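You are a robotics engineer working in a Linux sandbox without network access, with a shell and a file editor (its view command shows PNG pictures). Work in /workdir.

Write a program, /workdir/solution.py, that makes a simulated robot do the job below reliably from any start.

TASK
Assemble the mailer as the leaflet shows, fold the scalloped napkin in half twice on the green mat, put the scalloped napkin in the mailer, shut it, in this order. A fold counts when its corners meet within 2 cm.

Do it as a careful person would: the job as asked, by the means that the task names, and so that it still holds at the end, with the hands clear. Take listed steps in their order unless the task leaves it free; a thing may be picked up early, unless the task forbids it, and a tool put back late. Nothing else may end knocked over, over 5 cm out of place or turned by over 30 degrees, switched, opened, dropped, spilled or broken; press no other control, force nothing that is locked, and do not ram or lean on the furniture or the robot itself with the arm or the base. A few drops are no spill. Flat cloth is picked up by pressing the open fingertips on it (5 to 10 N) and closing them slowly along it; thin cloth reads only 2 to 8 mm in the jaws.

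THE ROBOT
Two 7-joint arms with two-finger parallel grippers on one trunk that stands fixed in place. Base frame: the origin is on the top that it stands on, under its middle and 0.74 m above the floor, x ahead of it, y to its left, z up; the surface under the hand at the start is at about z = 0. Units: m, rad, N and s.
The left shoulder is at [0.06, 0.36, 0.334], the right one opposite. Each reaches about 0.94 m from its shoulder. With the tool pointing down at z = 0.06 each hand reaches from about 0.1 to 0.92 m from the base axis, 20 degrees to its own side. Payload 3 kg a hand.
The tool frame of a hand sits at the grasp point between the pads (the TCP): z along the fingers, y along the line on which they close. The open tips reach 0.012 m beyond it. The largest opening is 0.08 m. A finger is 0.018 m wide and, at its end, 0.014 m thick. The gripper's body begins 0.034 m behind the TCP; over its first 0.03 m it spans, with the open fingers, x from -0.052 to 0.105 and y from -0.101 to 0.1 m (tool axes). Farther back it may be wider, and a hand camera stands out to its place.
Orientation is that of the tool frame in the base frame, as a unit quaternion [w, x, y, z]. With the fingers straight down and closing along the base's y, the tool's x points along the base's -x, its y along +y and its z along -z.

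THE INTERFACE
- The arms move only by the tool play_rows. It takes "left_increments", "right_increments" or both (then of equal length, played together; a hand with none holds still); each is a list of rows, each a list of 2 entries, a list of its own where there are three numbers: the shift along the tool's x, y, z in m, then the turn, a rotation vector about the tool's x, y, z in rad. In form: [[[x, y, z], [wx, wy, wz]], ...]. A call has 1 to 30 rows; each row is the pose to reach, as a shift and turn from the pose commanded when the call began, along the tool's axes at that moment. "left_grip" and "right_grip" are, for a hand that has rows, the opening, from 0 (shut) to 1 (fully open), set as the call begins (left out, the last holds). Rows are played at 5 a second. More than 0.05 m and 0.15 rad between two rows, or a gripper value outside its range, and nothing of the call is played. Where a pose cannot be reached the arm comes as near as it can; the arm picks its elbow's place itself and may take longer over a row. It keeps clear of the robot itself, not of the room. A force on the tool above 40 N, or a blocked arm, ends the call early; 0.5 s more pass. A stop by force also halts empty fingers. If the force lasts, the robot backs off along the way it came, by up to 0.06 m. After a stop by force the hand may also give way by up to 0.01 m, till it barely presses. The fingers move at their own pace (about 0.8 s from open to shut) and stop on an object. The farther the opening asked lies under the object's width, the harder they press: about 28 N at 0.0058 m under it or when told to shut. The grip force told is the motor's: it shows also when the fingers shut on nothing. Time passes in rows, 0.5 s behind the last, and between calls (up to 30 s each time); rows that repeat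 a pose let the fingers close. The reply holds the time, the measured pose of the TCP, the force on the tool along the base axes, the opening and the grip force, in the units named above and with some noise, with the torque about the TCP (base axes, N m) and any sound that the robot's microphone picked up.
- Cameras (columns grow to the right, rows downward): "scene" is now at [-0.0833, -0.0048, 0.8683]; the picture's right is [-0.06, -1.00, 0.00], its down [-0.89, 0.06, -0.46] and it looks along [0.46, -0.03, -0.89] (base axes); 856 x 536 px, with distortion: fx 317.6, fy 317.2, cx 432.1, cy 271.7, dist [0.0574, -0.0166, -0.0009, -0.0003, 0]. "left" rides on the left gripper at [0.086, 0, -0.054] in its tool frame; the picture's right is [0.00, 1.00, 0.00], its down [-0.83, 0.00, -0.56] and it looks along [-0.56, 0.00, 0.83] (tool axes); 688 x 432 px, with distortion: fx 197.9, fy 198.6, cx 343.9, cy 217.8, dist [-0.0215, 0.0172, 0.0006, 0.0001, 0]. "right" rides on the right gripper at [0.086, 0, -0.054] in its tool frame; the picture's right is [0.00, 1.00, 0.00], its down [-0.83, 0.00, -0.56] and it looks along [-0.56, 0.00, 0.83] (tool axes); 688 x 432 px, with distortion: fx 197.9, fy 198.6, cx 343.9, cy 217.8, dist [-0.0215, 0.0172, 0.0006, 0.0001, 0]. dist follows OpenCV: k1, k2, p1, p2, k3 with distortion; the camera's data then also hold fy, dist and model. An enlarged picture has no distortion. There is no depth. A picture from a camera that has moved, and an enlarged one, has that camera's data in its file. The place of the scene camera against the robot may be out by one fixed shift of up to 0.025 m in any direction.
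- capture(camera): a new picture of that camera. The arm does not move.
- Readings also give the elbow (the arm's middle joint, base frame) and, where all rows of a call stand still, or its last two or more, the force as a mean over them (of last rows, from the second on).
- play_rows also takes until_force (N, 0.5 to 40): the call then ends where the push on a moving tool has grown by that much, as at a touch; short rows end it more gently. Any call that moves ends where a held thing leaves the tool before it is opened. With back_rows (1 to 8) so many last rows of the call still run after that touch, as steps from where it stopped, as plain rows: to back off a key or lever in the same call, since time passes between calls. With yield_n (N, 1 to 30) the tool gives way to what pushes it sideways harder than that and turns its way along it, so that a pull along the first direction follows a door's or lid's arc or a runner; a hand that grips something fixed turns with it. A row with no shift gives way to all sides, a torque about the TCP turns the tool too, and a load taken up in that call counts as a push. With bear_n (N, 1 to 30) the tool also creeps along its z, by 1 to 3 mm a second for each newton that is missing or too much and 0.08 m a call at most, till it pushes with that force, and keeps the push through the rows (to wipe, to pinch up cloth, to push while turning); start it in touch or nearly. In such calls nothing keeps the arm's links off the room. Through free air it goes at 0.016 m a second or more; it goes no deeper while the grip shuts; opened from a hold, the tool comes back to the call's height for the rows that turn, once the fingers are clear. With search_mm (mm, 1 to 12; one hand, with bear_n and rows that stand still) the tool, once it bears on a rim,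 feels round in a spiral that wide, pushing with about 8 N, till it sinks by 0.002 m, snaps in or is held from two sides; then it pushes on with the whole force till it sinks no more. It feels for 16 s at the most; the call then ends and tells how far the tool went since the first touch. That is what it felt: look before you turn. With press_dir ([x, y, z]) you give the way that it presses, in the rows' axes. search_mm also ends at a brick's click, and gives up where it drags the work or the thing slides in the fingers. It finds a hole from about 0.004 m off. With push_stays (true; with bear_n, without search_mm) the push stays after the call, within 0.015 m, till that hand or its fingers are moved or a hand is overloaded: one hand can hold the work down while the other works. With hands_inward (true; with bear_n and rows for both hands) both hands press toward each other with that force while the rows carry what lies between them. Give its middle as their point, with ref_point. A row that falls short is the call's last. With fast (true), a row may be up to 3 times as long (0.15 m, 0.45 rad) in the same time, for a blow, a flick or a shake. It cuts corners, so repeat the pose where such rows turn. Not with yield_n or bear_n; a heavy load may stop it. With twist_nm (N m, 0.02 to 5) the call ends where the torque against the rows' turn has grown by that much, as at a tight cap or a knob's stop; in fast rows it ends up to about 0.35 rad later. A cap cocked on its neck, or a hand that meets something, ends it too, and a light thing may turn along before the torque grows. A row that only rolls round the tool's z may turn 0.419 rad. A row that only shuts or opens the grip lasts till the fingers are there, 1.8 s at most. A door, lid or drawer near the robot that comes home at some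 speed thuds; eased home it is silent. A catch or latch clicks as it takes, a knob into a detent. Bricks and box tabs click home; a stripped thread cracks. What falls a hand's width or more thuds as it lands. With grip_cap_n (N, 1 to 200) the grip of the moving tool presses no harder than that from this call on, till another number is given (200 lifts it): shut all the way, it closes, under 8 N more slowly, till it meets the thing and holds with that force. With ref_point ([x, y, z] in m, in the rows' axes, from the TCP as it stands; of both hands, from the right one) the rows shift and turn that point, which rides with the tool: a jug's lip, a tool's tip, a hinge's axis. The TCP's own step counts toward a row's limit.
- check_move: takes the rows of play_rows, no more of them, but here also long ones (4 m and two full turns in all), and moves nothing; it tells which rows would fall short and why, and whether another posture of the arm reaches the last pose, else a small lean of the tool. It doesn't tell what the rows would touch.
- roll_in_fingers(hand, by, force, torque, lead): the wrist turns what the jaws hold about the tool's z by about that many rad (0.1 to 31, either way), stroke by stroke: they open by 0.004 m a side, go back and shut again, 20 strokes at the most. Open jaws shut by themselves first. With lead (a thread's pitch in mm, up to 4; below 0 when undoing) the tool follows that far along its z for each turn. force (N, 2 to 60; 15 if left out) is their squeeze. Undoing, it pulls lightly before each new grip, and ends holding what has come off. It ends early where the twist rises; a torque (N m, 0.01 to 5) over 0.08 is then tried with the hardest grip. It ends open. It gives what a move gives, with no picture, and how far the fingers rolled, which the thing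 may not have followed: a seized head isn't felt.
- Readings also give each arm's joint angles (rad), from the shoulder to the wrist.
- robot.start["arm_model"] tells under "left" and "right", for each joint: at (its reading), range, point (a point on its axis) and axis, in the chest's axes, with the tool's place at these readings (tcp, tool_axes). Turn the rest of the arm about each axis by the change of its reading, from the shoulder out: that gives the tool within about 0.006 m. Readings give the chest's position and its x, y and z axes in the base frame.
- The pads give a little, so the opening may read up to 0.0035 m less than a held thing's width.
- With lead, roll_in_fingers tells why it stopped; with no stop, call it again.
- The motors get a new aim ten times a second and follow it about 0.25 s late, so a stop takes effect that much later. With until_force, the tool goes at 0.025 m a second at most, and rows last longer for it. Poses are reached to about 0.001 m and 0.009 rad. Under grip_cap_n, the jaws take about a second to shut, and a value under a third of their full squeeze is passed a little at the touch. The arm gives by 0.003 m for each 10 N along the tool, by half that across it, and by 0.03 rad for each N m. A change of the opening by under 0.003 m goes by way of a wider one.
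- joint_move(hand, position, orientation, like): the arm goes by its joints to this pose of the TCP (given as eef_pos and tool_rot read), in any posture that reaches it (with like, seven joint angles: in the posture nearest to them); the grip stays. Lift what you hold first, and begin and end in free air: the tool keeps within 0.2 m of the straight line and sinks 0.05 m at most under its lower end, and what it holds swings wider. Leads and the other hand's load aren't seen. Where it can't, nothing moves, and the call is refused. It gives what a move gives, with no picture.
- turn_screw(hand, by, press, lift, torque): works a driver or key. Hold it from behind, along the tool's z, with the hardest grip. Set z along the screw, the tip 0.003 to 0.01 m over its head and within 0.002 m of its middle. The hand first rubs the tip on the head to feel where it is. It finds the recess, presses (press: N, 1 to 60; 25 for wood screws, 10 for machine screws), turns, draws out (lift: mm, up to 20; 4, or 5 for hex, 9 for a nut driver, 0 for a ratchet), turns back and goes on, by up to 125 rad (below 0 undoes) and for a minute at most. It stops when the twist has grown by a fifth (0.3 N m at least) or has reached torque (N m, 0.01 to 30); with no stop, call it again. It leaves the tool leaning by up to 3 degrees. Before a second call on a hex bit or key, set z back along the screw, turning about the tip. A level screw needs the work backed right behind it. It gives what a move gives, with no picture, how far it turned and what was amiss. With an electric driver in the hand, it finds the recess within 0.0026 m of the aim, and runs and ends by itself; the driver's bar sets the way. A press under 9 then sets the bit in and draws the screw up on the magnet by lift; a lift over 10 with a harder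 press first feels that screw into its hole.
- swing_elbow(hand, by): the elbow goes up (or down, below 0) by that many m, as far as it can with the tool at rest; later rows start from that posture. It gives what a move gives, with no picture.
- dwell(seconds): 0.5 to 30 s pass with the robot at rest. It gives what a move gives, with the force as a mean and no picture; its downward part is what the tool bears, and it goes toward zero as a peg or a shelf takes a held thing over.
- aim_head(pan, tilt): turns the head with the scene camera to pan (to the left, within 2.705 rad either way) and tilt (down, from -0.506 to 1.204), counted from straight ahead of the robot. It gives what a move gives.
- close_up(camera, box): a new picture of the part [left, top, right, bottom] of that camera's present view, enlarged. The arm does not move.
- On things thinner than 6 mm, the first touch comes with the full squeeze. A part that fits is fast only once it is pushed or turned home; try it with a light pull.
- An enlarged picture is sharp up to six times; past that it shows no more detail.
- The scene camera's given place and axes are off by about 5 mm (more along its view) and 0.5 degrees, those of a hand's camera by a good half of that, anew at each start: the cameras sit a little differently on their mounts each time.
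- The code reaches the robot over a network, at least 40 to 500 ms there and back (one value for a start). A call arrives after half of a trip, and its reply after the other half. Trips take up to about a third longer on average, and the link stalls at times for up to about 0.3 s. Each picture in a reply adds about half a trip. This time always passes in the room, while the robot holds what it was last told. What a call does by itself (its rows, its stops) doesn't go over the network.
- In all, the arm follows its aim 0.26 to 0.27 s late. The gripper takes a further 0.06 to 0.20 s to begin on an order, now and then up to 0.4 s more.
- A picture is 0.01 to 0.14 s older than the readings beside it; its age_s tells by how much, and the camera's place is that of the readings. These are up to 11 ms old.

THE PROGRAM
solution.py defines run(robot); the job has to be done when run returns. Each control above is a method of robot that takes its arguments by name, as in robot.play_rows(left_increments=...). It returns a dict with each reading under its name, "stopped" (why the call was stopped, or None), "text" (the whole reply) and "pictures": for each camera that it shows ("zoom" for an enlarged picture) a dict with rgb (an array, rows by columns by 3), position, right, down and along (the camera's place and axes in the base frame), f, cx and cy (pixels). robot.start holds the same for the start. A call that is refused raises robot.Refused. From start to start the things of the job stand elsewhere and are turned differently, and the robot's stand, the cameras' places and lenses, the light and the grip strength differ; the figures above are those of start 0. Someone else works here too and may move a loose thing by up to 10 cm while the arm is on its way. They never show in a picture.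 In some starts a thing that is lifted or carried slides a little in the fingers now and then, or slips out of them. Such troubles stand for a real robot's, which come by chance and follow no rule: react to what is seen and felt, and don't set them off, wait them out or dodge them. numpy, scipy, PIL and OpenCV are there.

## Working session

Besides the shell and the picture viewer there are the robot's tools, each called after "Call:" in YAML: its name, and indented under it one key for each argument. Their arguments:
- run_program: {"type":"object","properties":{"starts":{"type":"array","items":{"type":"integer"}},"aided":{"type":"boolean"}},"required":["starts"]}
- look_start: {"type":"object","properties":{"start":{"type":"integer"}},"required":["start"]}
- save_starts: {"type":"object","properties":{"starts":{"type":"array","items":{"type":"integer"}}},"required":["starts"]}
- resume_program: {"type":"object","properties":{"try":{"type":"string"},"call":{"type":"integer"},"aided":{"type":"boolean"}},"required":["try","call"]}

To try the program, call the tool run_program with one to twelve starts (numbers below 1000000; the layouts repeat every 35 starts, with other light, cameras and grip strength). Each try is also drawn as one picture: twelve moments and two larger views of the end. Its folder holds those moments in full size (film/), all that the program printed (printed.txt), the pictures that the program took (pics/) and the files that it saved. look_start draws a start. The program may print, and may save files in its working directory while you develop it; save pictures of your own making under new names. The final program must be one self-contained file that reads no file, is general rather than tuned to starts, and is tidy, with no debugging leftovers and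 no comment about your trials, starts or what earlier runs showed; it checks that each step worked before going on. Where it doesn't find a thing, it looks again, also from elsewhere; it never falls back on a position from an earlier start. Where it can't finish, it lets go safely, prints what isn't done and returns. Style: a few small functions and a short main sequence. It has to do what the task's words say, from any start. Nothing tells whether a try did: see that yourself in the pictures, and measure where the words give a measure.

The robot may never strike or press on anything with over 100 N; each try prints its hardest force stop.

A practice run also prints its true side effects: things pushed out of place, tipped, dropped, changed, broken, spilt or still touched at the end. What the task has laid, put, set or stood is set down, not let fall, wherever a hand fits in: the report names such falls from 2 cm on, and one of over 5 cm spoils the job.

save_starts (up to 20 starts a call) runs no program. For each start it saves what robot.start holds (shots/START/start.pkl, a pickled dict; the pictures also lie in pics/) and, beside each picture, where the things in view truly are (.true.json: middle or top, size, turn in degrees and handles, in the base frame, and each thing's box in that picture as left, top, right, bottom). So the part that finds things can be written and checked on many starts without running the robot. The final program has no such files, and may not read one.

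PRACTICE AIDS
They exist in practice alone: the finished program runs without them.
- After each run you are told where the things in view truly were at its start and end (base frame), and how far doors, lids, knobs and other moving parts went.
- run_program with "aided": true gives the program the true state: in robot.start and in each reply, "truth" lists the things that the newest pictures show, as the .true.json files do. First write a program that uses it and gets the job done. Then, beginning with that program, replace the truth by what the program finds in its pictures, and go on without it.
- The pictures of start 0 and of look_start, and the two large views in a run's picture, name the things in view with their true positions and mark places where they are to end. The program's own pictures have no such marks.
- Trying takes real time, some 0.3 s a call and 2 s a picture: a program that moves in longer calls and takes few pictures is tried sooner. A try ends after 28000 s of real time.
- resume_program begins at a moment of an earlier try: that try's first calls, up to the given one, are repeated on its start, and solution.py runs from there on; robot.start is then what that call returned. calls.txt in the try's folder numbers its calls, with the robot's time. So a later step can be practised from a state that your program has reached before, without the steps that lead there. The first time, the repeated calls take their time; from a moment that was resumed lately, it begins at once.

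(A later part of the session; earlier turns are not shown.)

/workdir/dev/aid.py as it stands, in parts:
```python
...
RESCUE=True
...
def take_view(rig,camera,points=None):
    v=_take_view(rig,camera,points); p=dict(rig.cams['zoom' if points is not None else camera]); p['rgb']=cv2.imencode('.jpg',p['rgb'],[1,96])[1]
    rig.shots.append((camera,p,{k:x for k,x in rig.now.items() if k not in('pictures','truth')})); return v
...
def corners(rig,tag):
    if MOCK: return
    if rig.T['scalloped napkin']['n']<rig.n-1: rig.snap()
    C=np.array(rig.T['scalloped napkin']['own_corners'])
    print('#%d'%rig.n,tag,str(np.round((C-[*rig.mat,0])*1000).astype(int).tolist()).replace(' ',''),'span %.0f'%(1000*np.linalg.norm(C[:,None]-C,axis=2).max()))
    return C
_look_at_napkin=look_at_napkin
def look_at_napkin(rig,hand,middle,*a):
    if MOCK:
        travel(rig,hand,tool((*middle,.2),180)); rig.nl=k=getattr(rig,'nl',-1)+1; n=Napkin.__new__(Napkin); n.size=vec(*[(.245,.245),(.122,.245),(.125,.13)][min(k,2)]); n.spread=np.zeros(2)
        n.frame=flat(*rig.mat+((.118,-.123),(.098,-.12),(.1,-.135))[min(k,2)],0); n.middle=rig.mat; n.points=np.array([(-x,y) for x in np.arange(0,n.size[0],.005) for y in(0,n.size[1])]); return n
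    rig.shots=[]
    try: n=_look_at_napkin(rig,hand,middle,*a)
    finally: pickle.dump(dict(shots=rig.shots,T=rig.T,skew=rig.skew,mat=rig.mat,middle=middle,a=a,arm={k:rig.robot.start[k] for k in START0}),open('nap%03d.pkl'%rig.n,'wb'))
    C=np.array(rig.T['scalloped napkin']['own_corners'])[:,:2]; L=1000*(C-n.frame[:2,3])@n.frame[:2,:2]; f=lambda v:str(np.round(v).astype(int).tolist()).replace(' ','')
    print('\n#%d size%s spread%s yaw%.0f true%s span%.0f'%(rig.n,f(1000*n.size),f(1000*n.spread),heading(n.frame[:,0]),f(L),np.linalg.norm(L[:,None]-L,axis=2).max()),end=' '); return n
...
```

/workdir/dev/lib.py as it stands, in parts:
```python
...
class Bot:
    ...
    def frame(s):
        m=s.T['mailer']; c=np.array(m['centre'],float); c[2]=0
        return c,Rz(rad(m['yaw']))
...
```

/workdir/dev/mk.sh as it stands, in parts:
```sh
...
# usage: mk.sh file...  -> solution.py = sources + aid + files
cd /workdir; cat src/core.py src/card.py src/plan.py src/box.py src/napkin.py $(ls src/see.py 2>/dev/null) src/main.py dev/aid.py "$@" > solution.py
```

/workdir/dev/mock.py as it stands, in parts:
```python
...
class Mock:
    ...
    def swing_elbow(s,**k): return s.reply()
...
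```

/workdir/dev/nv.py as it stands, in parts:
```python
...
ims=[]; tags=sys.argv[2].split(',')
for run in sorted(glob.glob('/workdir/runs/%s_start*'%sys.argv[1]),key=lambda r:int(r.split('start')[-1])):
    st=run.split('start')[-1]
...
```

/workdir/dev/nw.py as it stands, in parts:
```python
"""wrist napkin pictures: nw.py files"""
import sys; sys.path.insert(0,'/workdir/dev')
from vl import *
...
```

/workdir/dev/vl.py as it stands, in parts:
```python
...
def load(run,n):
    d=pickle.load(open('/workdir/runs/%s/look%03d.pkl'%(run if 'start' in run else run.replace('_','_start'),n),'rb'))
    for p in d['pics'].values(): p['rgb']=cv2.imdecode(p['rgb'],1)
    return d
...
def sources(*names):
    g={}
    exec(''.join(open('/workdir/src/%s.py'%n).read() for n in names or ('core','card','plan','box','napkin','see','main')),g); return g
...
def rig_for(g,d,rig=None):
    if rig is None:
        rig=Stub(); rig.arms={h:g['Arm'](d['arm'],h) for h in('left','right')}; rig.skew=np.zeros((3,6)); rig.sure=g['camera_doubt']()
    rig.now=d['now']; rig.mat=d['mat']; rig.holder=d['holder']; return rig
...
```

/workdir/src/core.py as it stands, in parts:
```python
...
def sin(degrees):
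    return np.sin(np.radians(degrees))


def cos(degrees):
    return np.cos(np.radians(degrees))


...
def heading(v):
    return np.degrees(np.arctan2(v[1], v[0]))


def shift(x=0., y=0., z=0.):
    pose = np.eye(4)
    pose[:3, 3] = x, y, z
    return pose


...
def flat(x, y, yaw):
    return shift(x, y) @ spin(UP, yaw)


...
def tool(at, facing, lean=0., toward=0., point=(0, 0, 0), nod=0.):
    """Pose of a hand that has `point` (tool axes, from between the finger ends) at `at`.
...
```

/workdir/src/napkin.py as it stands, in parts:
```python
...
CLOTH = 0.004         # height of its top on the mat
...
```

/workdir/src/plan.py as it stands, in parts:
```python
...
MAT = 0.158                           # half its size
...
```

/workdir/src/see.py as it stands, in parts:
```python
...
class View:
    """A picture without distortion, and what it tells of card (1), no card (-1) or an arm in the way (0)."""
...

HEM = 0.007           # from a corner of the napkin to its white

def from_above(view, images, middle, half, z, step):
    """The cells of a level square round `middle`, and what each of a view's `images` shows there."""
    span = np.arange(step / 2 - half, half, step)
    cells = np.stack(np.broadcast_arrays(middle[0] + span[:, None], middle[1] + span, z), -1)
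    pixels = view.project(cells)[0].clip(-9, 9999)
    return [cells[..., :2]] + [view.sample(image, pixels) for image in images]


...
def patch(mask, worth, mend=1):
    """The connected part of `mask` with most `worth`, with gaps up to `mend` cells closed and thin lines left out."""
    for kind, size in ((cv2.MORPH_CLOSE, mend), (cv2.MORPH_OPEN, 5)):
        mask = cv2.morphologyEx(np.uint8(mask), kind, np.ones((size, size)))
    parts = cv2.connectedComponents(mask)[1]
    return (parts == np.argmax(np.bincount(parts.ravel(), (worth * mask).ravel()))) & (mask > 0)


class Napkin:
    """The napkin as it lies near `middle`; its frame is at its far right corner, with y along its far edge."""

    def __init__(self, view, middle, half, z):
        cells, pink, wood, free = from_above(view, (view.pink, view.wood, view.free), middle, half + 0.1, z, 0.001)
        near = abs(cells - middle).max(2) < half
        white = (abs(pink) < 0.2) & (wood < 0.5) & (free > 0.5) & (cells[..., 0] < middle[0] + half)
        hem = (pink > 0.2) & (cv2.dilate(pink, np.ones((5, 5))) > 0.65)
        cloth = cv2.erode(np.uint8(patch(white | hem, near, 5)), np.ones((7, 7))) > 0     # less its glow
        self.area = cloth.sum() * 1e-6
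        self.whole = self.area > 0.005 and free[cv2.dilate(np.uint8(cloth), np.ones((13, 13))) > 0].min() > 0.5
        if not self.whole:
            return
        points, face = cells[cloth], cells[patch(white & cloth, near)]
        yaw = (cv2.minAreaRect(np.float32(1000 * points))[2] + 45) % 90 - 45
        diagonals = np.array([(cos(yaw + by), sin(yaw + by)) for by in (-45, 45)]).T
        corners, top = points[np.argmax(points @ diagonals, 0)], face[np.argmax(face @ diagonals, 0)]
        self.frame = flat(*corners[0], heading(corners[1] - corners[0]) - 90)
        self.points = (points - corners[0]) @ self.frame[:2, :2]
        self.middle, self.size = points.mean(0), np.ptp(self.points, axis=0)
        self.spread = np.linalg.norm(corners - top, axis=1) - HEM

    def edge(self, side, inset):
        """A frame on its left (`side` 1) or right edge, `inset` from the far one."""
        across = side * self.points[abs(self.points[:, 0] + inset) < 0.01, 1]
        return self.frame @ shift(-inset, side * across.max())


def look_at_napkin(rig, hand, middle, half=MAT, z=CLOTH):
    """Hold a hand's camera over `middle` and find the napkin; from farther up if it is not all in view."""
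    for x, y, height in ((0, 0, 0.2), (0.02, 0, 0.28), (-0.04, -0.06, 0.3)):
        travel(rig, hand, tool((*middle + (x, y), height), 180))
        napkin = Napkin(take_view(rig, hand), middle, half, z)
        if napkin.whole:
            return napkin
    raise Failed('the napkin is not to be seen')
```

```bash
cd /workdir
grep -h "^#38 " runs/069_start1/log.txt | cut -c1-250; grep -h "^#150 " runs/069_start2/log.txt | cut -c1-250; grep -h "^#165 " runs/069_start10/log.txt | cut -c1-250; grep -h "|" runs/06[89]_start*/log.txt | sed 's/^#[0-9]* [0-9]*s //; s/[0-9.-]\+/N/g; s/[LR]\[[^]]*\] wN//g' | sort | uniq -c | sort -rn | head -8 | cut -c1-200
python3 - <<'EOF'
def sub(path,a,b,n=1):
    s=open(path).read(); assert s.count(a)>=1,(path,a); open(path,'w').write(s.replace(a,b,n))
s=open('src/see.py').read(); a=s.index('class Napkin'); b=s.index('def look_at_napkin')
s=s[:a]+'''class Napkin:
    """The napkin as it lies near `middle`; its frame is at its far right corner, with y along its far edge."""

    def __init__(self, view, middle):
        cells, pink, wood, free = from_above(view, (view.pink, view.wood, view.free), middle, 0.26, CLOTH, 0.001)
        on_mat = abs(cells - middle).max(2) < MAT - 0.006
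        white = (abs(pink) < 0.2) & (wood < 0.5) & (free > 0.5) & (cells[..., 0] < middle[0] + MAT)
        hem = (pink > 0.2) & (on_mat | (cv2.dilate(pink, np.ones((5, 5))) > 0.65))
        cloth = cv2.erode(np.uint8(patch(white | hem, on_mat, 5)), np.ones((GLOW, GLOW))) > 0
        self.whole = cloth.sum() > 5000 and free[cv2.dilate(np.uint8(cloth), np.ones((13, 13))) > 0].min() > 0.5
        if not self.whole:
            return
        points, face = cells[cloth], cells[patch(white & cloth, on_mat)]
        yaw = (cv2.minAreaRect(np.float32(1000 * points))[2] + 45) % 90 - 45
        diagonals = np.array([(cos(yaw + by), sin(yaw + by)) for by in (-45, 45)]).T
        corners, top = points[np.argmax(points @ diagonals, 0)], face[np.argmax(face @ diagonals, 0)]
        self.frame = flat(*corners[0], heading(corners[1] - corners[0]) - 90)
        self.points = (points - corners[0]) @ self.frame[:2, :2]
        self.size, self.spread = np.ptp(self.points, axis=0), np.linalg.norm(corners - top, axis=1) - HEM
        x, y = (self.points - self.points.mean(0))[abs(self.points[:, 0] / self.size[0] + 0.5) < 0.4].T
        self.middle = flat(*points.mean(0), heading(self.frame[:, 0]) + np.degrees(np.polyfit(x, y, 1)[0]))

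    def edge(self, side, inset):
        """A frame on its left (`side` 1) or right edge, `inset` from the far one."""
        across = side * self.points[abs(self.points[:, 0] + inset) < 0.01, 1]
        return self.frame @ shift(-inset, side * across.max())


'''+s[b:]
s=s.replace("HEM = 0.007 ","GLOW = 9              # mm by which it looks larger than it is\nHEM = 0.007 ")
s=s.replace("def look_at_napkin(rig, hand, middle, half=MAT, z=CLOTH):","def look_at_napkin(rig, hand):").replace('''camera over `middle` and find''','''camera over the mat and find''').replace("tool((*middle + (x, y), height), 180)","tool((*rig.mat + (x, y), height), 180)").replace("Napkin(take_view(rig, hand), middle, half, z)","Napkin(take_view(rig, hand), rig.mat)")
open('src/see.py','w').write(s)
EOF
cat > dev/ne.py <<'EOF'
"""napkin vision on stored wrist pictures"""
import sys; sys.path.insert(0,'/workdir/dev')
from vl import *
g=sources(); globals().update(g); f=lambda v:str(np.round(1000*np.array(v)).astype(int).tolist()).replace(' ','')
for run in sorted(glob.glob('runs/%s_start*'%sys.argv[1])):
    out=run[14:]; seen=set()
    for fn in sorted(glob.glob(run+'/nap[0-9]*.pkl')):
        d=pickle.load(open(fn,'rb')); c,p,d['now']=d['shots'][-1]; p['rgb']=cv2.imdecode(p['rgb'],1); d['holder']=None; rig=rig_for(g,d); rig.skew=d['skew']
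        n=Napkin(View(rig,c,p),d['mat']); t=d['T']['scalloped napkin']; C=np.array(t['own_corners'])[:,:2]
        if not n.whole: out+=' NOTWHOLE'; continue
        k=int((n.size<.19).sum()); L=(C-n.frame[:2,3])@n.frame[:2,:2]
        if k in seen: continue
        seen.add(k); Y=lambda s:(n.edge(s,.05)[:2,3]-n.frame[:2,3])@n.frame[:2,1]
        if k==0: out+=' o%s e%s yaw%.1f'%(f(n.size),f(n.middle[:2,3]-C.mean(0)),heading(n.middle[:,0]))
        if k==1: out+=' | h%s s%s far%s edges%s'%(f(n.size),f(n.spread),f([L[[1,2],0].max(),L[[0,3],0].max()]),f([Y(1)-L[[0,3],1].max(),L[[1,2],1].min()-Y(-1)]))
        if k==2: out+=' | q%s s%s w%s true%s'%(f(n.size),f(n.spread),f([Y(1)-Y(-1)]),f([np.linalg.norm(C[:,None]-C,axis=2).max()]))
    print(out)
EOF
python3 dev/ne.py 069
```

```text
#38 51s fold_by_ridge:6  L[-1,0,1] w24.0 gap21 | stopped in row 8 (left hand): the arm was blocked (arm near the other arm); the commanded pose is now the measured one
#150 255s gather:11  R[-1,-1,1] w6.5 stopped in row 2 (right hand): the held thing left the tool; the commanded pose is now the measured one
#165 256s gather:11  R[0,0,2] w6.0 stopped in row 2 (right hand): the held thing left the tool; the commanded pose is now the measured one
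      1 fold_by_ridge:N   gapN | stopped in row N (left hand): the arm was blocked (arm near the other arm); the commanded pose is now the measured one
      1 _c:N  gapN | stopped in row N (right hand): the force on the tool passed its limit at N N (the readings are from after the stop); the commanded pose is no
0 o[252,250] e[6,0] yaw0.4 | h[126,248] s[3,4] far[-2,0] edges[1,0] | q[144,130] s[4,4] w[122] true[17]
1 o[251,250] e[5,-1] yaw0.7 | h[120,253] s[7,10] far[-4,-1] edges[-1,1] | q[131,141] s[16,5] w[136] true[42]
10 o[251,250] e[5,-2] yaw0.1 | h[125,258] s[5,2] far[0,-1] edges[-4,3] | q[129,126] s[3,27] w[104] true[54]
2 o[251,250] e[5,-2] yaw0.2 | h[130,256] s[4,5] far[0,0] edges[-2,3] | q[153,131] s[16,23] w[124] true[40]
20 o[252,250] e[5,-4] yaw0.3 | h[119,254] s[4,4] far[-1,2] edges[-3,4] | q[134,140] s[13,13] w[135] true[18]
22 o[251,249] e[6,-3] yaw0.2 | h[117,258] s[4,7] far[6,6] edges[-4,3] | q[132,133] s[11,3] w[127] true[17]
27 o[251,250] e[7,-1] yaw-0.1 | h[115,256] s[4,5] far[2,0] edges[-2,2] | q[127,138] s[4,3] w[127] true[13]
4 o[249,248] e[6,-1] yaw0.4 | h[130,262] s[2,3] far[-1,0] edges[-2,-1] | q[137,123] s[29,16] w[113] true[36]
5 o[253,250] e[4,-1] yaw0.2 | h[121,255] s[4,6] far[3,2] edges[-2,2] | q[139,143] s[10,18] w[136] true[42]
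6 o[251,249] e[4,-1] yaw0.0 | h[117,256] s[6,5] far[0,3] edges[-1,2] | q[139,137] s[6,4] w[126] true[17]
7 o[254,249] e[6,-1] yaw0.4 | h[119,257] s[6,10] far[2,1] edges[-2,1] | q[122,143] s[7,9] w[123] true[19]
8 o[250,248] e[5,0] yaw0.3 | h[128,248] s[4,4] far[-1,3] edges[0,0] | q[127,133] s[4,4] w[122] true[7]
```

```bash
cd /workdir && wc -l src/*.py dev/aid.py && cat src/core.py
```

```text
  350 src/box.py
   66 src/card.py
  213 src/core.py
  198 src/main.py
  123 src/napkin.py
  387 src/plan.py
  427 src/see.py
  148 dev/aid.py
 1912 total
import cv2
import numpy as np
from scipy.linalg import block_diag
from scipy.spatial.transform import Rotation

HANDS = ('left', 'right')
UP, ACROSS = np.array([0., 0., 1.]), np.array([1., 0., 0.])
TIP = 0.0124          # finger ends beyond the TCP
HALF = 0.0085         # half the width of a finger
THICK = 0.0133        # thickness of a finger end
CARD = 0.003
GIVE = np.array([0.00015, 0.00015, 0.0003])     # how far an arm yields to a newton


class Failed(Exception):
    """A step that could not be completed."""


# ---------------------------------------------------------------- geometry

def vec(*values):
    return np.array(values, float)


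def sin(degrees):
    return np.sin(np.radians(degrees))


def cos(degrees):
    return np.cos(np.radians(degrees))


def wrap(degrees):
    return (degrees + 180) % 360 - 180


def heading(v):
    return np.degrees(np.arctan2(v[1], v[0]))


def shift(x=0., y=0., z=0.):
    pose = np.eye(4)
    pose[:3, 3] = x, y, z
    return pose


def spin(axis, degrees, about=(0, 0, 0)):
    pose = np.eye(4)
    pose[:3, :3] = Rotation.from_rotvec(np.radians(degrees) * vec(*axis)).as_matrix()
    pose[:3, 3] = about - pose[:3, :3] @ about
    return pose


def flat(x, y, yaw):
    return shift(x, y) @ spin(UP, yaw)


def apply(pose, points):
    return np.asarray(points, float) @ pose[:3, :3].T + pose[:3, 3]


def tool(at, facing, lean=0., toward=0., point=(0, 0, 0), nod=0.):
    """Pose of a hand that has `point` (tool axes, from between the finger ends) at `at`.

    `facing` is the direction of its camera side; the wrist leans by `nod` that way and by `lean` to `toward`.
    """
    turn = spin((-sin(toward), cos(toward), 0), lean) @ spin(UP, facing) @ spin((0, 1, 0), nod)
    return shift(*at) @ turn @ np.diag([1., -1, -1, 1]) @ shift(-point[0], -point[1], -point[2] - TIP)


def mirror(pose, side):
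    """The same hand pose for the other side of the y axis, when `side` is -1."""
    return np.diag([side, 1, 1, 1.]) @ pose @ np.diag([1, side, 1, 1.])


def between(a, b, t):
    pose = np.eye(4)
    turn = Rotation.from_matrix(a[:3, :3].T @ b[:3, :3]).as_rotvec()
    pose[:3, :3] = a[:3, :3] @ Rotation.from_rotvec(turn * t).as_matrix()
    pose[:3, 3] = a[:3, 3] + t * (b[:3, 3] - a[:3, 3])
    return pose


def gap(a, b):
    turn = Rotation.from_matrix(a[:3, :3].T @ b[:3, :3]).magnitude()
    return np.linalg.norm(a[:3, 3] - b[:3, 3]), turn


# ---------------------------------------------------------------- moving the arms

class Rig:
    """The robot, with the pose that each hand was last told to take."""

    def __init__(self, robot):
        self.robot = robot
        self.now = robot.start
        self.aim = {hand: self.pose(hand) for hand in HANDS}
        self.arms = {hand: Arm(robot.start, hand) for hand in HANDS}
        self.swing = {'left': 0., 'right': 0.}
        self.overview, self.skew, self.sure = robot.start['pictures']['scene'], np.zeros((3, 6)), camera_doubt()
        self.box, self.folds, self.seen = None, dict.fromkeys(PANELS, 0.), dict.fromkeys(PANELS, 0.)
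        self.holder, self.clicked, self.packed, self.keep_off = None, set(), False, 0.

    def call(self, control, **arguments):
        try:
            reply = getattr(self.robot, control)(**arguments)
        except self.robot.Refused as refusal:
            raise Failed('%s was refused: %s' % (control, refusal))
        if 'left_eef_pos' in reply:
            self.now = reply
        return reply

    def pose(self, hand):
        w, x, y, z = self.now[hand + '_tool_rot']
        pose = shift(*self.now[hand + '_eef_pos'])
        pose[:3, :3] = Rotation.from_quat([x, y, z, w]).as_matrix()
        return pose

    def force(self, hand):
        return vec(*self.now[hand + '_ft_force'])

    def width(self, hand):
        return self.now[hand + '_gripper_width']

    def heard(self, sound):
        return any(line.startswith('heard') and sound in line for line in self.now['text'].splitlines())

    def move(self, paths, speed=0.2, rate=0.7, rest=0, grip=None, folding=(), **options):
        """Lead the hands through their lists of poses together.

        `grip` maps hands to openings, `folding` creases to the angles that the move leaves them at.
        """
        self.folds.update(folding)
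        paths = {hand: [self.aim[hand]] + list(path) for hand, path in paths.items()}
        rows = {hand: [] for hand in paths}
        for i in range(max(map(len, paths.values())) - 1):
            legs = {hand: (path[min(i, len(path) - 1)], path[min(i + 1, len(path) - 1)])
                    for hand, path in paths.items()}
            seconds = max(max(far / speed, turn / rate) for far, turn in (gap(*leg) for leg in legs.values()))
            count = max(1, int(np.ceil(5 * seconds - 0.01)))
            for hand, leg in legs.items():
                rows[hand] += [between(*leg, k / count) for k in range(1, count + 1)]
        rows = {hand: poses + poses[-1:] * rest for hand, poses in rows.items()}
        for first in range(0, max(map(len, rows.values())), 30):
            self.play({hand: poses[first:first + 30] for hand, poses in rows.items()}, grip or {}, options)
            grip = None

    def play(self, rows, grip, options, again=1):
        """Play up to 30 rows; after a jolt that has passed, the hands go on to where they were meant to."""
        arguments = dict(options)
        for hand, poses in rows.items():
            steps = [np.linalg.inv(self.aim[hand]) @ pose for pose in poses]
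            arguments[hand + '_increments'] = [
                [step[:3, 3].tolist(), Rotation.from_matrix(step[:3, :3]).as_rotvec().tolist()] for step in steps]
            if hand in grip:
                arguments[hand + '_grip'] = float(np.clip(grip[hand] / 0.08, 0, 1))
        stopped = self.call('play_rows', **arguments)['stopped']
        if not stopped:
            self.aim.update({hand: self.pose(hand) if 'bear_n' in options else poses[-1]
                             for hand, poses in rows.items()})
            return
        count = len(next(iter(rows.values())))
        meant = {hand: rows.get(hand, [self.aim[hand]] * count) for hand in HANDS}
        self.aim = {hand: self.pose(hand) for hand in HANDS}
        if not again:
            raise Failed('a move was stopped: %s' % stopped)
        row = int(np.argmin([sum(np.dot(gap(self.aim[hand], meant[hand][i]), (1, 0.1)) for hand in rows)
                             for i in range(count)]))
        back = max(gap(self.aim[hand], meant[hand][row])[0] for hand in HANDS)
        steps = np.linspace(0, 1, int(back / 0.006) + 3)[1:]
        self.play({hand: [between(self.aim[hand], meant[hand][row], t) for t in steps] for hand in HANDS}, {}, {}, 0)
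        self.play({hand: poses[row:] for hand, poses in rows.items()}, grip, options, 0)

    def jog(self, hand, pose, rows, grip=None):
        """A small step in contact; tells whether it ran to its end."""
        try:
            self.play({hand: [pose] * rows}, {} if grip is None else {hand: grip}, {}, 0)
        except Failed:
            return False
        return True

    def settle(self, hand):
        """Take the aim of a hand at rest from its readings, which clears what has crept in."""
        self.aim[hand] = shift(*-GIVE * self.force(hand)) @ self.pose(hand)

    def swing_to(self, hand, goal):
        """Go by the joints to the posture `goal`, or lead the hand along that way if the robot sees none."""
        poses = self.arms[hand].forward(np.linspace(self.now[hand + '_joint angles'], goal, 8)[1:])[0]
        turn = np.roll(Rotation.from_matrix(poses[-1, :3, :3]).as_quat(), 1)
        try:
            reply = self.call('joint_move', hand=hand, position=poses[-1, :3, 3].tolist(), orientation=turn.tolist(),
                              like=goal.tolist())
        except Failed:
            return self.go(hand, *poses, speed=0.15, rate=0.6)
        self.aim[hand] = self.pose(hand)
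        if reply['stopped']:
            raise Failed('a move was stopped: %s' % reply['stopped'])

    def go(self, hand, *poses, grip=None, **options):
        self.move({hand: poses}, grip=None if grip is None else {hand: grip}, **options)

    def set_grip(self, hand, opening, rest=4):
        self.go(hand, self.aim[hand], grip=opening, rest=rest)

    def grasp(self, hand, what):
        self.set_grip(hand, 0)
        if not 0.001 < self.width(hand) < 0.008:
            raise Failed('the %s hand did not get hold of %s' % (hand, what))

    def press(self, hand, touching, newtons):
        """From just above, come down to the pose `touching` and keep a push there."""
        self.go(hand, shift(z=0.004) @ touching, speed=0.08)
        self.go(hand, shift(z=-0.0005 * newtons) @ touching, speed=0.01, rest=1)
```

```bash
cd /workdir && cat src/napkin.py src/main.py
```

```text
# ---------------------------------------------------------------- handling the napkin

CLOTH = 0.004         # height of its top on the mat
LAYER = 0.0004        # and what each further layer adds
INSET = 0.05          # how far from its far edge the folded napkin is taken


def touch(rig, hand, spot, newtons):
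    """Come down on `spot` in small steps till the hand pushes with about that force; returns its aim then."""
    rig.go(hand, shift(z=0.003) @ spot, speed=0.05, rest=2)
    rig.settle(hand)
    free, low = rig.force(hand)[2], shift(z=0.0005) @ spot
    for _ in range(7):
        if not rig.jog(hand, low, 3):
            return shift(z=-0.001) @ spot
        push = rig.force(hand)[2] - free
        if push > 0.8 * newtons:
            break
        low = shift(z=-np.clip(0.0003 * (newtons - push), 0.0005, 0.0012)) @ low
    return low


def gather(rig, hand, spot, opening, newtons, slide=0):
    """Press the open fingers on the cloth and close them along it; returns how thick it is in the jaws.

    With `slide` the hand moves along its y as they close, so that one finger stays where it is.
    """
    if np.hypot(*(spot[:2, 3] - rig.arms[hand].points[0, :2])) < 0.48 and rig.now[hand + '_elbow'][2] > 0.54:
        rig.call('swing_elbow', hand=hand, by=-0.12)     # a steep forearm chatters on the table
    rig.go(hand, shift(z=0.008) @ spot, grip=opening, speed=0.05)
    low, along = touch(rig, hand, spot, newtons), slide * opening / 2 * spot[:3, 1]
    for part in np.linspace(0, 1, int(opening / 0.006) + 1)[1:]:
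        left = (1 - part) * opening
        rig.jog(hand, shift(*part * along + 0.0008 * (left < 0.012) * UP) @ low, 2, max(0.001, left))
    rig.go(hand, *[shift(*along + z * UP) @ spot for z in (0.002, 0.005)], speed=0.03, rest=2, grip=0)
    return rig.width(hand)


def pinch(rig, hand, spot, opening):
    for attempt in range(8):
        if 0.0005 < gather(rig, hand, spot, opening + 0.004 * (attempt // 2), 4) < 0.012:
            return
    raise Failed('the napkin could not be pinched')


def scoop(rig, hand, edge, side, layers, reach, tilt, enough):
    """Hold the cloth down `reach` inside its edge and push all layers up against that finger with the other."""
    opening = reach + 0.005
    spot = edge @ tool((0, -side * reach, CLOTH + (layers - 1) * LAYER), 180, tilt, 90 * side,
                       (0, -side * opening / 2, 0))
    travel(rig, hand, shift(z=0.02) @ spot, opening)
    if enough[0] < gather(rig, hand, spot, opening, 6, -side) < enough[1]:
        return
    rig.go(hand, edge @ tool((0, side * (0.008 - reach), 0.008), 180), grip=0.024, rest=3)
    rig.go(hand, shift(z=0.03) @ rig.aim[hand])
    raise Failed('the fingers did not get all layers of the napkin')


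def lay(rig, spots, way, length, drag=0.01, opening=0.014):
    """Let hanging cloth down along `way` from where the hands end, at `spots`, and leave it."""
    rig.move({hand: [shift(*(length + drag) * (1 - sin(t)) * way + ((length - 0.003) * cos(t) + 0.003) * UP) @ spot
                     for t in range(0, 91, 15)] for hand, spot in spots.items()}, speed=0.06, rest=1)
    rig.move({hand: [shift(*0.003 * UP - opening / 2 * way) @ rig.aim[hand]] for hand in spots},
             grip=dict.fromkeys(spots, opening), rest=3)
    rig.move({hand: [shift(z=0.05) @ rig.aim[hand]] for hand in spots}, speed=0.06)


def fold_by_ridge(rig, first, napkin, opening=0.024, length=0.105):
    """Lift the open napkin by its middle line, so that the halves hang together, and lay it down."""
    middle = flat(*napkin.middle, heading(napkin.frame[:, 0]))
    spots = {hand: middle @ tool((0, 0.085 * side, CLOTH), 90 * side, nod=15, point=(HALF, 0, 0))
             for hand, side in (('right', -1), ('left', 1))}
    for hand in (first, other(first)):
        travel(rig, hand, shift(z=0.02) @ spots[hand], opening)
    for hand, spot in spots.items():
        pinch(rig, hand, spot, opening)
    far = middle[:3, 0]
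    rig.move({hand: [shift(*out * far + z * UP) @ spot
                     for out, z in ((0, 0.03), (0.3 * length, 0.8 * length), (length + 0.01, length + 0.03))]
              for hand, spot in spots.items()}, speed=0.1, rest=4)
    lay(rig, spots, far, length)


def fold_over(rig, hand, napkin, reach=0.042):
    """Take the left end of the halved napkin over to the right one, and stroke its corners flat."""
    edge = napkin.edge(1, INSET)
    span = gap(edge, napkin.edge(-1, INSET))[0]
    end = span - reach - 0.002

    def at(along, z, lean=0, inset=INSET):
        return edge @ tool((INSET - inset + 0.004 * (along - reach) / (end - reach), -along, z + THICK * sin(lean)),
                           180, lean, 270)
    scoop(rig, hand, edge, 1, 2, reach, 1.1, (0.0024, 0.005))
    rig.go(hand, *[at(reach + t * (end - reach), CLOTH * (1 + t) + z, lean) for t, z, lean in (
        (0, .009, 0), (.06, .025, 0), (.25, .048, 6), (.5, .056, 16), (.75, .044, 26), (.92, .02, 30), (1, .002, 30))],
        speed=0.08, rest=1)
    rig.go(hand, at(end + 0.008, 0.012, 20), at(end + 0.016, 0.012, 5), grip=0.04, rest=3, speed=0.03, rate=0.4)
    rig.go(hand, shift(z=0.035) @ rig.aim[hand], speed=0.06)
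    stroke = [at(span - short, z, 0, 0.012) for short, z in (
        (.055, .035), (.055, .0095), (.03, .0085), (.004, .008), (.004, .0045), (.004, .03))]
    rig.go(hand, stroke[0], grip=0)
    rig.go(hand, *stroke[1:-1], speed=0.04, rest=4)
    rig.go(hand, stroke[-1], speed=0.05)


def pick_napkin(rig, napkin, side=1, inset=INSET, reach=0.044, tilt=2.):
    """Lift the folded napkin by all its layers; returns the length that hangs from the fingers."""
    edge = napkin.edge(side, inset)
    length = gap(edge, napkin.edge(-side, inset))[0] - reach
    scoop(rig, 'right', edge, side, 4, reach, tilt, (0.0027, 0.014))
    rig.go('right', *[edge @ tool((0, -side * (reach + on * length), z), 180)
                      for on, z in ((0, 0.022), (0.3, 0.85 * length), (1, length + 0.05))], speed=0.1, rest=2)
    return length


def lay_in_box(rig, side=1, length=0.082, nod=8):
    spot = rig.box @ tool((-0.026 * side, -0.008, 0.012), 270, nod=nod)
    way = side * rig.box[:3, 0]
    travel(rig, 'right', shift(*(length + 0.01) * way + 0.17 * UP) @ spot)
    lay(rig, {'right': spot}, way, length, opening=0.02)
    rig.go('right', shift(*0.06 * UP - 0.04 * rig.box[:3, 1]) @ rig.aim['right'])


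# ---------------------------------------------------------------- the job

ATTEMPTS = 3


def approach(rig, step):
    """Bring the first hand of `step` over its place and look; tells whether the mailer is still where it was."""
    trial = Rehearsal(rig)
    step(trial)
    if trial.holder and trial.holder == rig.holder:
        return True
    if rig.holder:
        let_go(rig)
    hand, balls = swept(rig, step)
    stand_clear(rig, other(hand), balls)
    before, first = rig.box, trial.moments[0][1]
    travel(rig, hand, before @ shift(z=max(0., 0.14 - first[2, 3])) @ first)
    look(rig)
    return np.dot(gap(before, rig.box), (1, 0.15)) < 0.025


def move_box(rig, grip, path):
    def sliding(rig):
        take_front_wall(rig, *grip)
        slide_box(rig, [rig.box @ place for place in relative])
    relative = [np.linalg.inv(rig.box) @ place for place in path]
    if approach(rig, sliding):
        stand_clear(rig, other(grip[0]), np.concatenate([swept(rig, sliding)[1]] + [
            as_balls(card_points(place, rig.folds, 0.06)) for place in path[2::3]]))
        take_front_wall(rig, *grip)
        slide_box(rig, path)
        look(rig)


def make_room(rig, ways, yaws):
    """Slide the mailer to where one of the `ways` of doing a step has room, and return that way."""
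    for _ in range(4):
        way, grip, path = best_place(rig, ways, yaws)
        if not grip or rig.folds['lid'] >= 45:
            break
        move_box(rig, grip, path)
    return way


def place_blank(rig, ways, yaws):
    """The same for the flat blank, which takes both hands."""
    places = np.array([flat(x, rig.mat[1] - y, yaw) for x in np.arange(0.3, 0.5, 0.03)
                       for y in np.arange(0.32, 0.48, 0.03) for yaw in yaws])
    spare = np.max([step_gap(rig, way, places) for way in ways], 0)
    places, enough = places[spare >= spare.max() - 0.005], spare.max() - 0.012
    for _ in range(5):
        here = [step_gap(rig, way, rig.box[None])[0] for way in ways]
        if max(here) > enough:
            break
        order = np.argsort([np.dot(gap(rig.box, place), (1, 0.2)) for place in places])
        grip, path = best_carry(rig, places[order[[0, len(order) // 4, len(order) // 2]]])
        if approach(rig, lambda rig: carry_blank(rig, grip, [rig.box])):
            carry_blank(rig, grip, path)
            look(rig)
    return ways[np.argmax(here)]


def achieve(rig, what, done, step, yaws, *variants):
    """Do `step` until `done` is seen to hold."""
    ways = [lambda rig, variant=variant: step(rig, *variant) for variant in variants]
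    tries = 0
    while not done(rig.folds):
        tries += 1
        if tries > ATTEMPTS:
            raise Failed(what)
        try:
            place = make_room if rig.folds['front'] > 30 else place_blank
            way = place(rig, ways, range(yaws[0], yaws[1] + 1, 10))
            if approach(rig, way):
                way(rig)
            else:
                tries -= 0.7
        except Failed as trouble:
            print('%s: %s' % (what, trouble))
            back_off(rig)
        look(rig)


def back_off(rig):
    """Open the hands where they are and lift them."""
    rig.holder = None
    rig.move({hand: [shift(z=0.003) @ rig.aim[hand]] for hand in HANDS}, grip=dict.fromkeys(HANDS, 0.04), rest=4)
    rig.move({hand: [shift(z=max(0., 0.14 - rig.aim[hand][2, 3])) @ rig.aim[hand]] for hand in HANDS}, speed=0.08)


def assemble(rig):
    achieve(rig, 'raise the front wall', lambda f: f['front'] > 35, raise_front_wall, (150, 220), (180,), (0,))
    achieve(rig, 'raise the back wall', lambda f: f['back'] > 16, raise_back_wall, (180, 240), ())
    achieve(rig, 'stand the back wall up', lambda f: f['back'] > 66, crease_back_wall, (150, 230),
            *[('right', side, lean) for side in (1, -1) for lean in (1, 18)])
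    for hand, side, yaws in (('right', 1, (220, 290)), ('left', -1, (270, 320))):
        achieve(rig, 'fold the ears in', lambda f: min(f['front ear', side], f['back ear', side]) >= SQUARE,
                fold_ears, yaws, (hand, side))
    for hand, side in (('left', -1), ('right', 1)):
        achieve(rig, 'close the side walls', lambda f: side in rig.clicked and f['outer', side] > 75,
                close_side, (240, 310), (hand, side))
    for side, yaws in ((1, (270, 310)), (-1, (120, 170))):
        achieve(rig, 'fold the wings', lambda f: f['wing', side] > 45, fold_wing, yaws,
                ('right', side, 45), ('right', side, 38))
    achieve(rig, 'fold the tuck', lambda f: f['tuck'] > 45, fold_tuck, (120, 300),
            *[('right', side, 15, 180) for side in (1, -1)])


def shut_lid(rig, pitch, lean):
    if rig.folds['lid'] < 45:
        lower_lid(rig, pitch, lean)
        look(rig)
    if rig.folds['lid'] >= 45:
        tuck_in(rig, 'left', 1)


def rest(rig, hands=HANDS):
    """Hands away from the mat and the mailer."""
    for hand in hands:
        across = (-0.5, -0.3, -0.1, 0.1) if hand == 'left' else (-0.1, 0.1)
        over_mat = [(*rig.mat + (x, y), z, 0.12) for x in (-0.1, 0, 0.1) for y in across for z in (0, 0.2)]
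        stand_clear(rig, hand, np.concatenate([as_balls(card_points(rig.box, rig.folds)), over_mat]))


def survey(rig):
    """Find the mat and the blank, and learn the cameras' errors by looking at the blank from several sides."""
    pan, tilt = rig.now['head pan, tilt']
    for turn in (0.25, -0.25, None):
        first = View(rig, 'scene', rig.overview)
        middle, cover = densest(first, first.card > 0.5, 0.3)
        if see_table(rig, first) and cover > 0.15:
            break
        if turn is None:
            raise Failed('the mat and the mailer are not to be seen')
        rig.call('aim_head', pan=pan + turn, tilt=tilt)
        rig.overview = rig.call('capture', camera='scene')['pictures']['scene']
    rig.box = search_place([first], flat(*middle, 0), rig.folds, 0.15, 180)
    rig.go('left', shift(-0.04, 0, 0.05) @ rig.aim['left'])
    for hand, sides in (('right', ((260, 240, 280), (110, 130, 90))), ('left', ((200, 180, 220), (50, 70, 30)))):
        target = apply(rig.box, (0, 0.03, 0))
        stand_clear(rig, other(hand), np.array([(*target[:2], z, 0.2) for z in (0.1, 0.3, 0.5)]))
        for facings in sides:
            go_to_view(rig, hand, target, facings)
            if not rig.skew.any():
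                align_scene(rig, first, take_view(rig, hand))
            look(rig, elsewhere=False)
            see_table(rig, first)


def fold_napkin(rig):
    """Fold the napkin till it is seen to lie in four."""
    hand, side = HANDS[int(rig.mat[1] < 0.2)], None
    for _ in range(8):
        rest(rig, [other(hand)])
        napkin = look_at_napkin(rig, hand, rig.mat)
        side = side or napkin.size.mean()
        folds = np.round(np.log2(side / napkin.size))
        if napkin.spread[:2 - int(folds[1] > 0)].max() > 0.03 or (abs(napkin.size - side / 2 ** folds) > 0.04).any():
            raise Failed('the corners of the napkin do not meet')
        if folds[1]:
            return
        try:
            (fold_over if folds[0] else fold_by_ridge)(rig, hand, napkin)
        except Failed as trouble:
            print('folding the napkin: %s' % trouble)
            back_off(rig)
    raise Failed('the napkin would not be folded')


def pack(rig):
    """Take the folded napkin into the mailer."""
    rest(rig, ['left'])
    for _ in range(5):
        try:
            length = pick_napkin(rig, look_at_napkin(rig, 'right', rig.mat))
            break
        except Failed as trouble:
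            print('picking the napkin up: %s' % trouble)
    else:
        raise Failed('the napkin would not be picked up')
    lay_in_box(rig, length=length)
    rig.packed = True
    look(rig)


def clear_mat(rig):
    """Slide the mailer away from the mat, to where the napkin can be laid in it."""
    rig.keep_off = 0.11
    make_room(rig, [lay_in_box], range(230, 301, 10))
    rig.keep_off = 0.
    let_go(rig)


def shut(rig):
    achieve(rig, 'shut the lid', lambda f: f['lid'] > 84, shut_lid, (260, 290), (62, 45), (68, 45), (66, 52))
    rest(rig)
```

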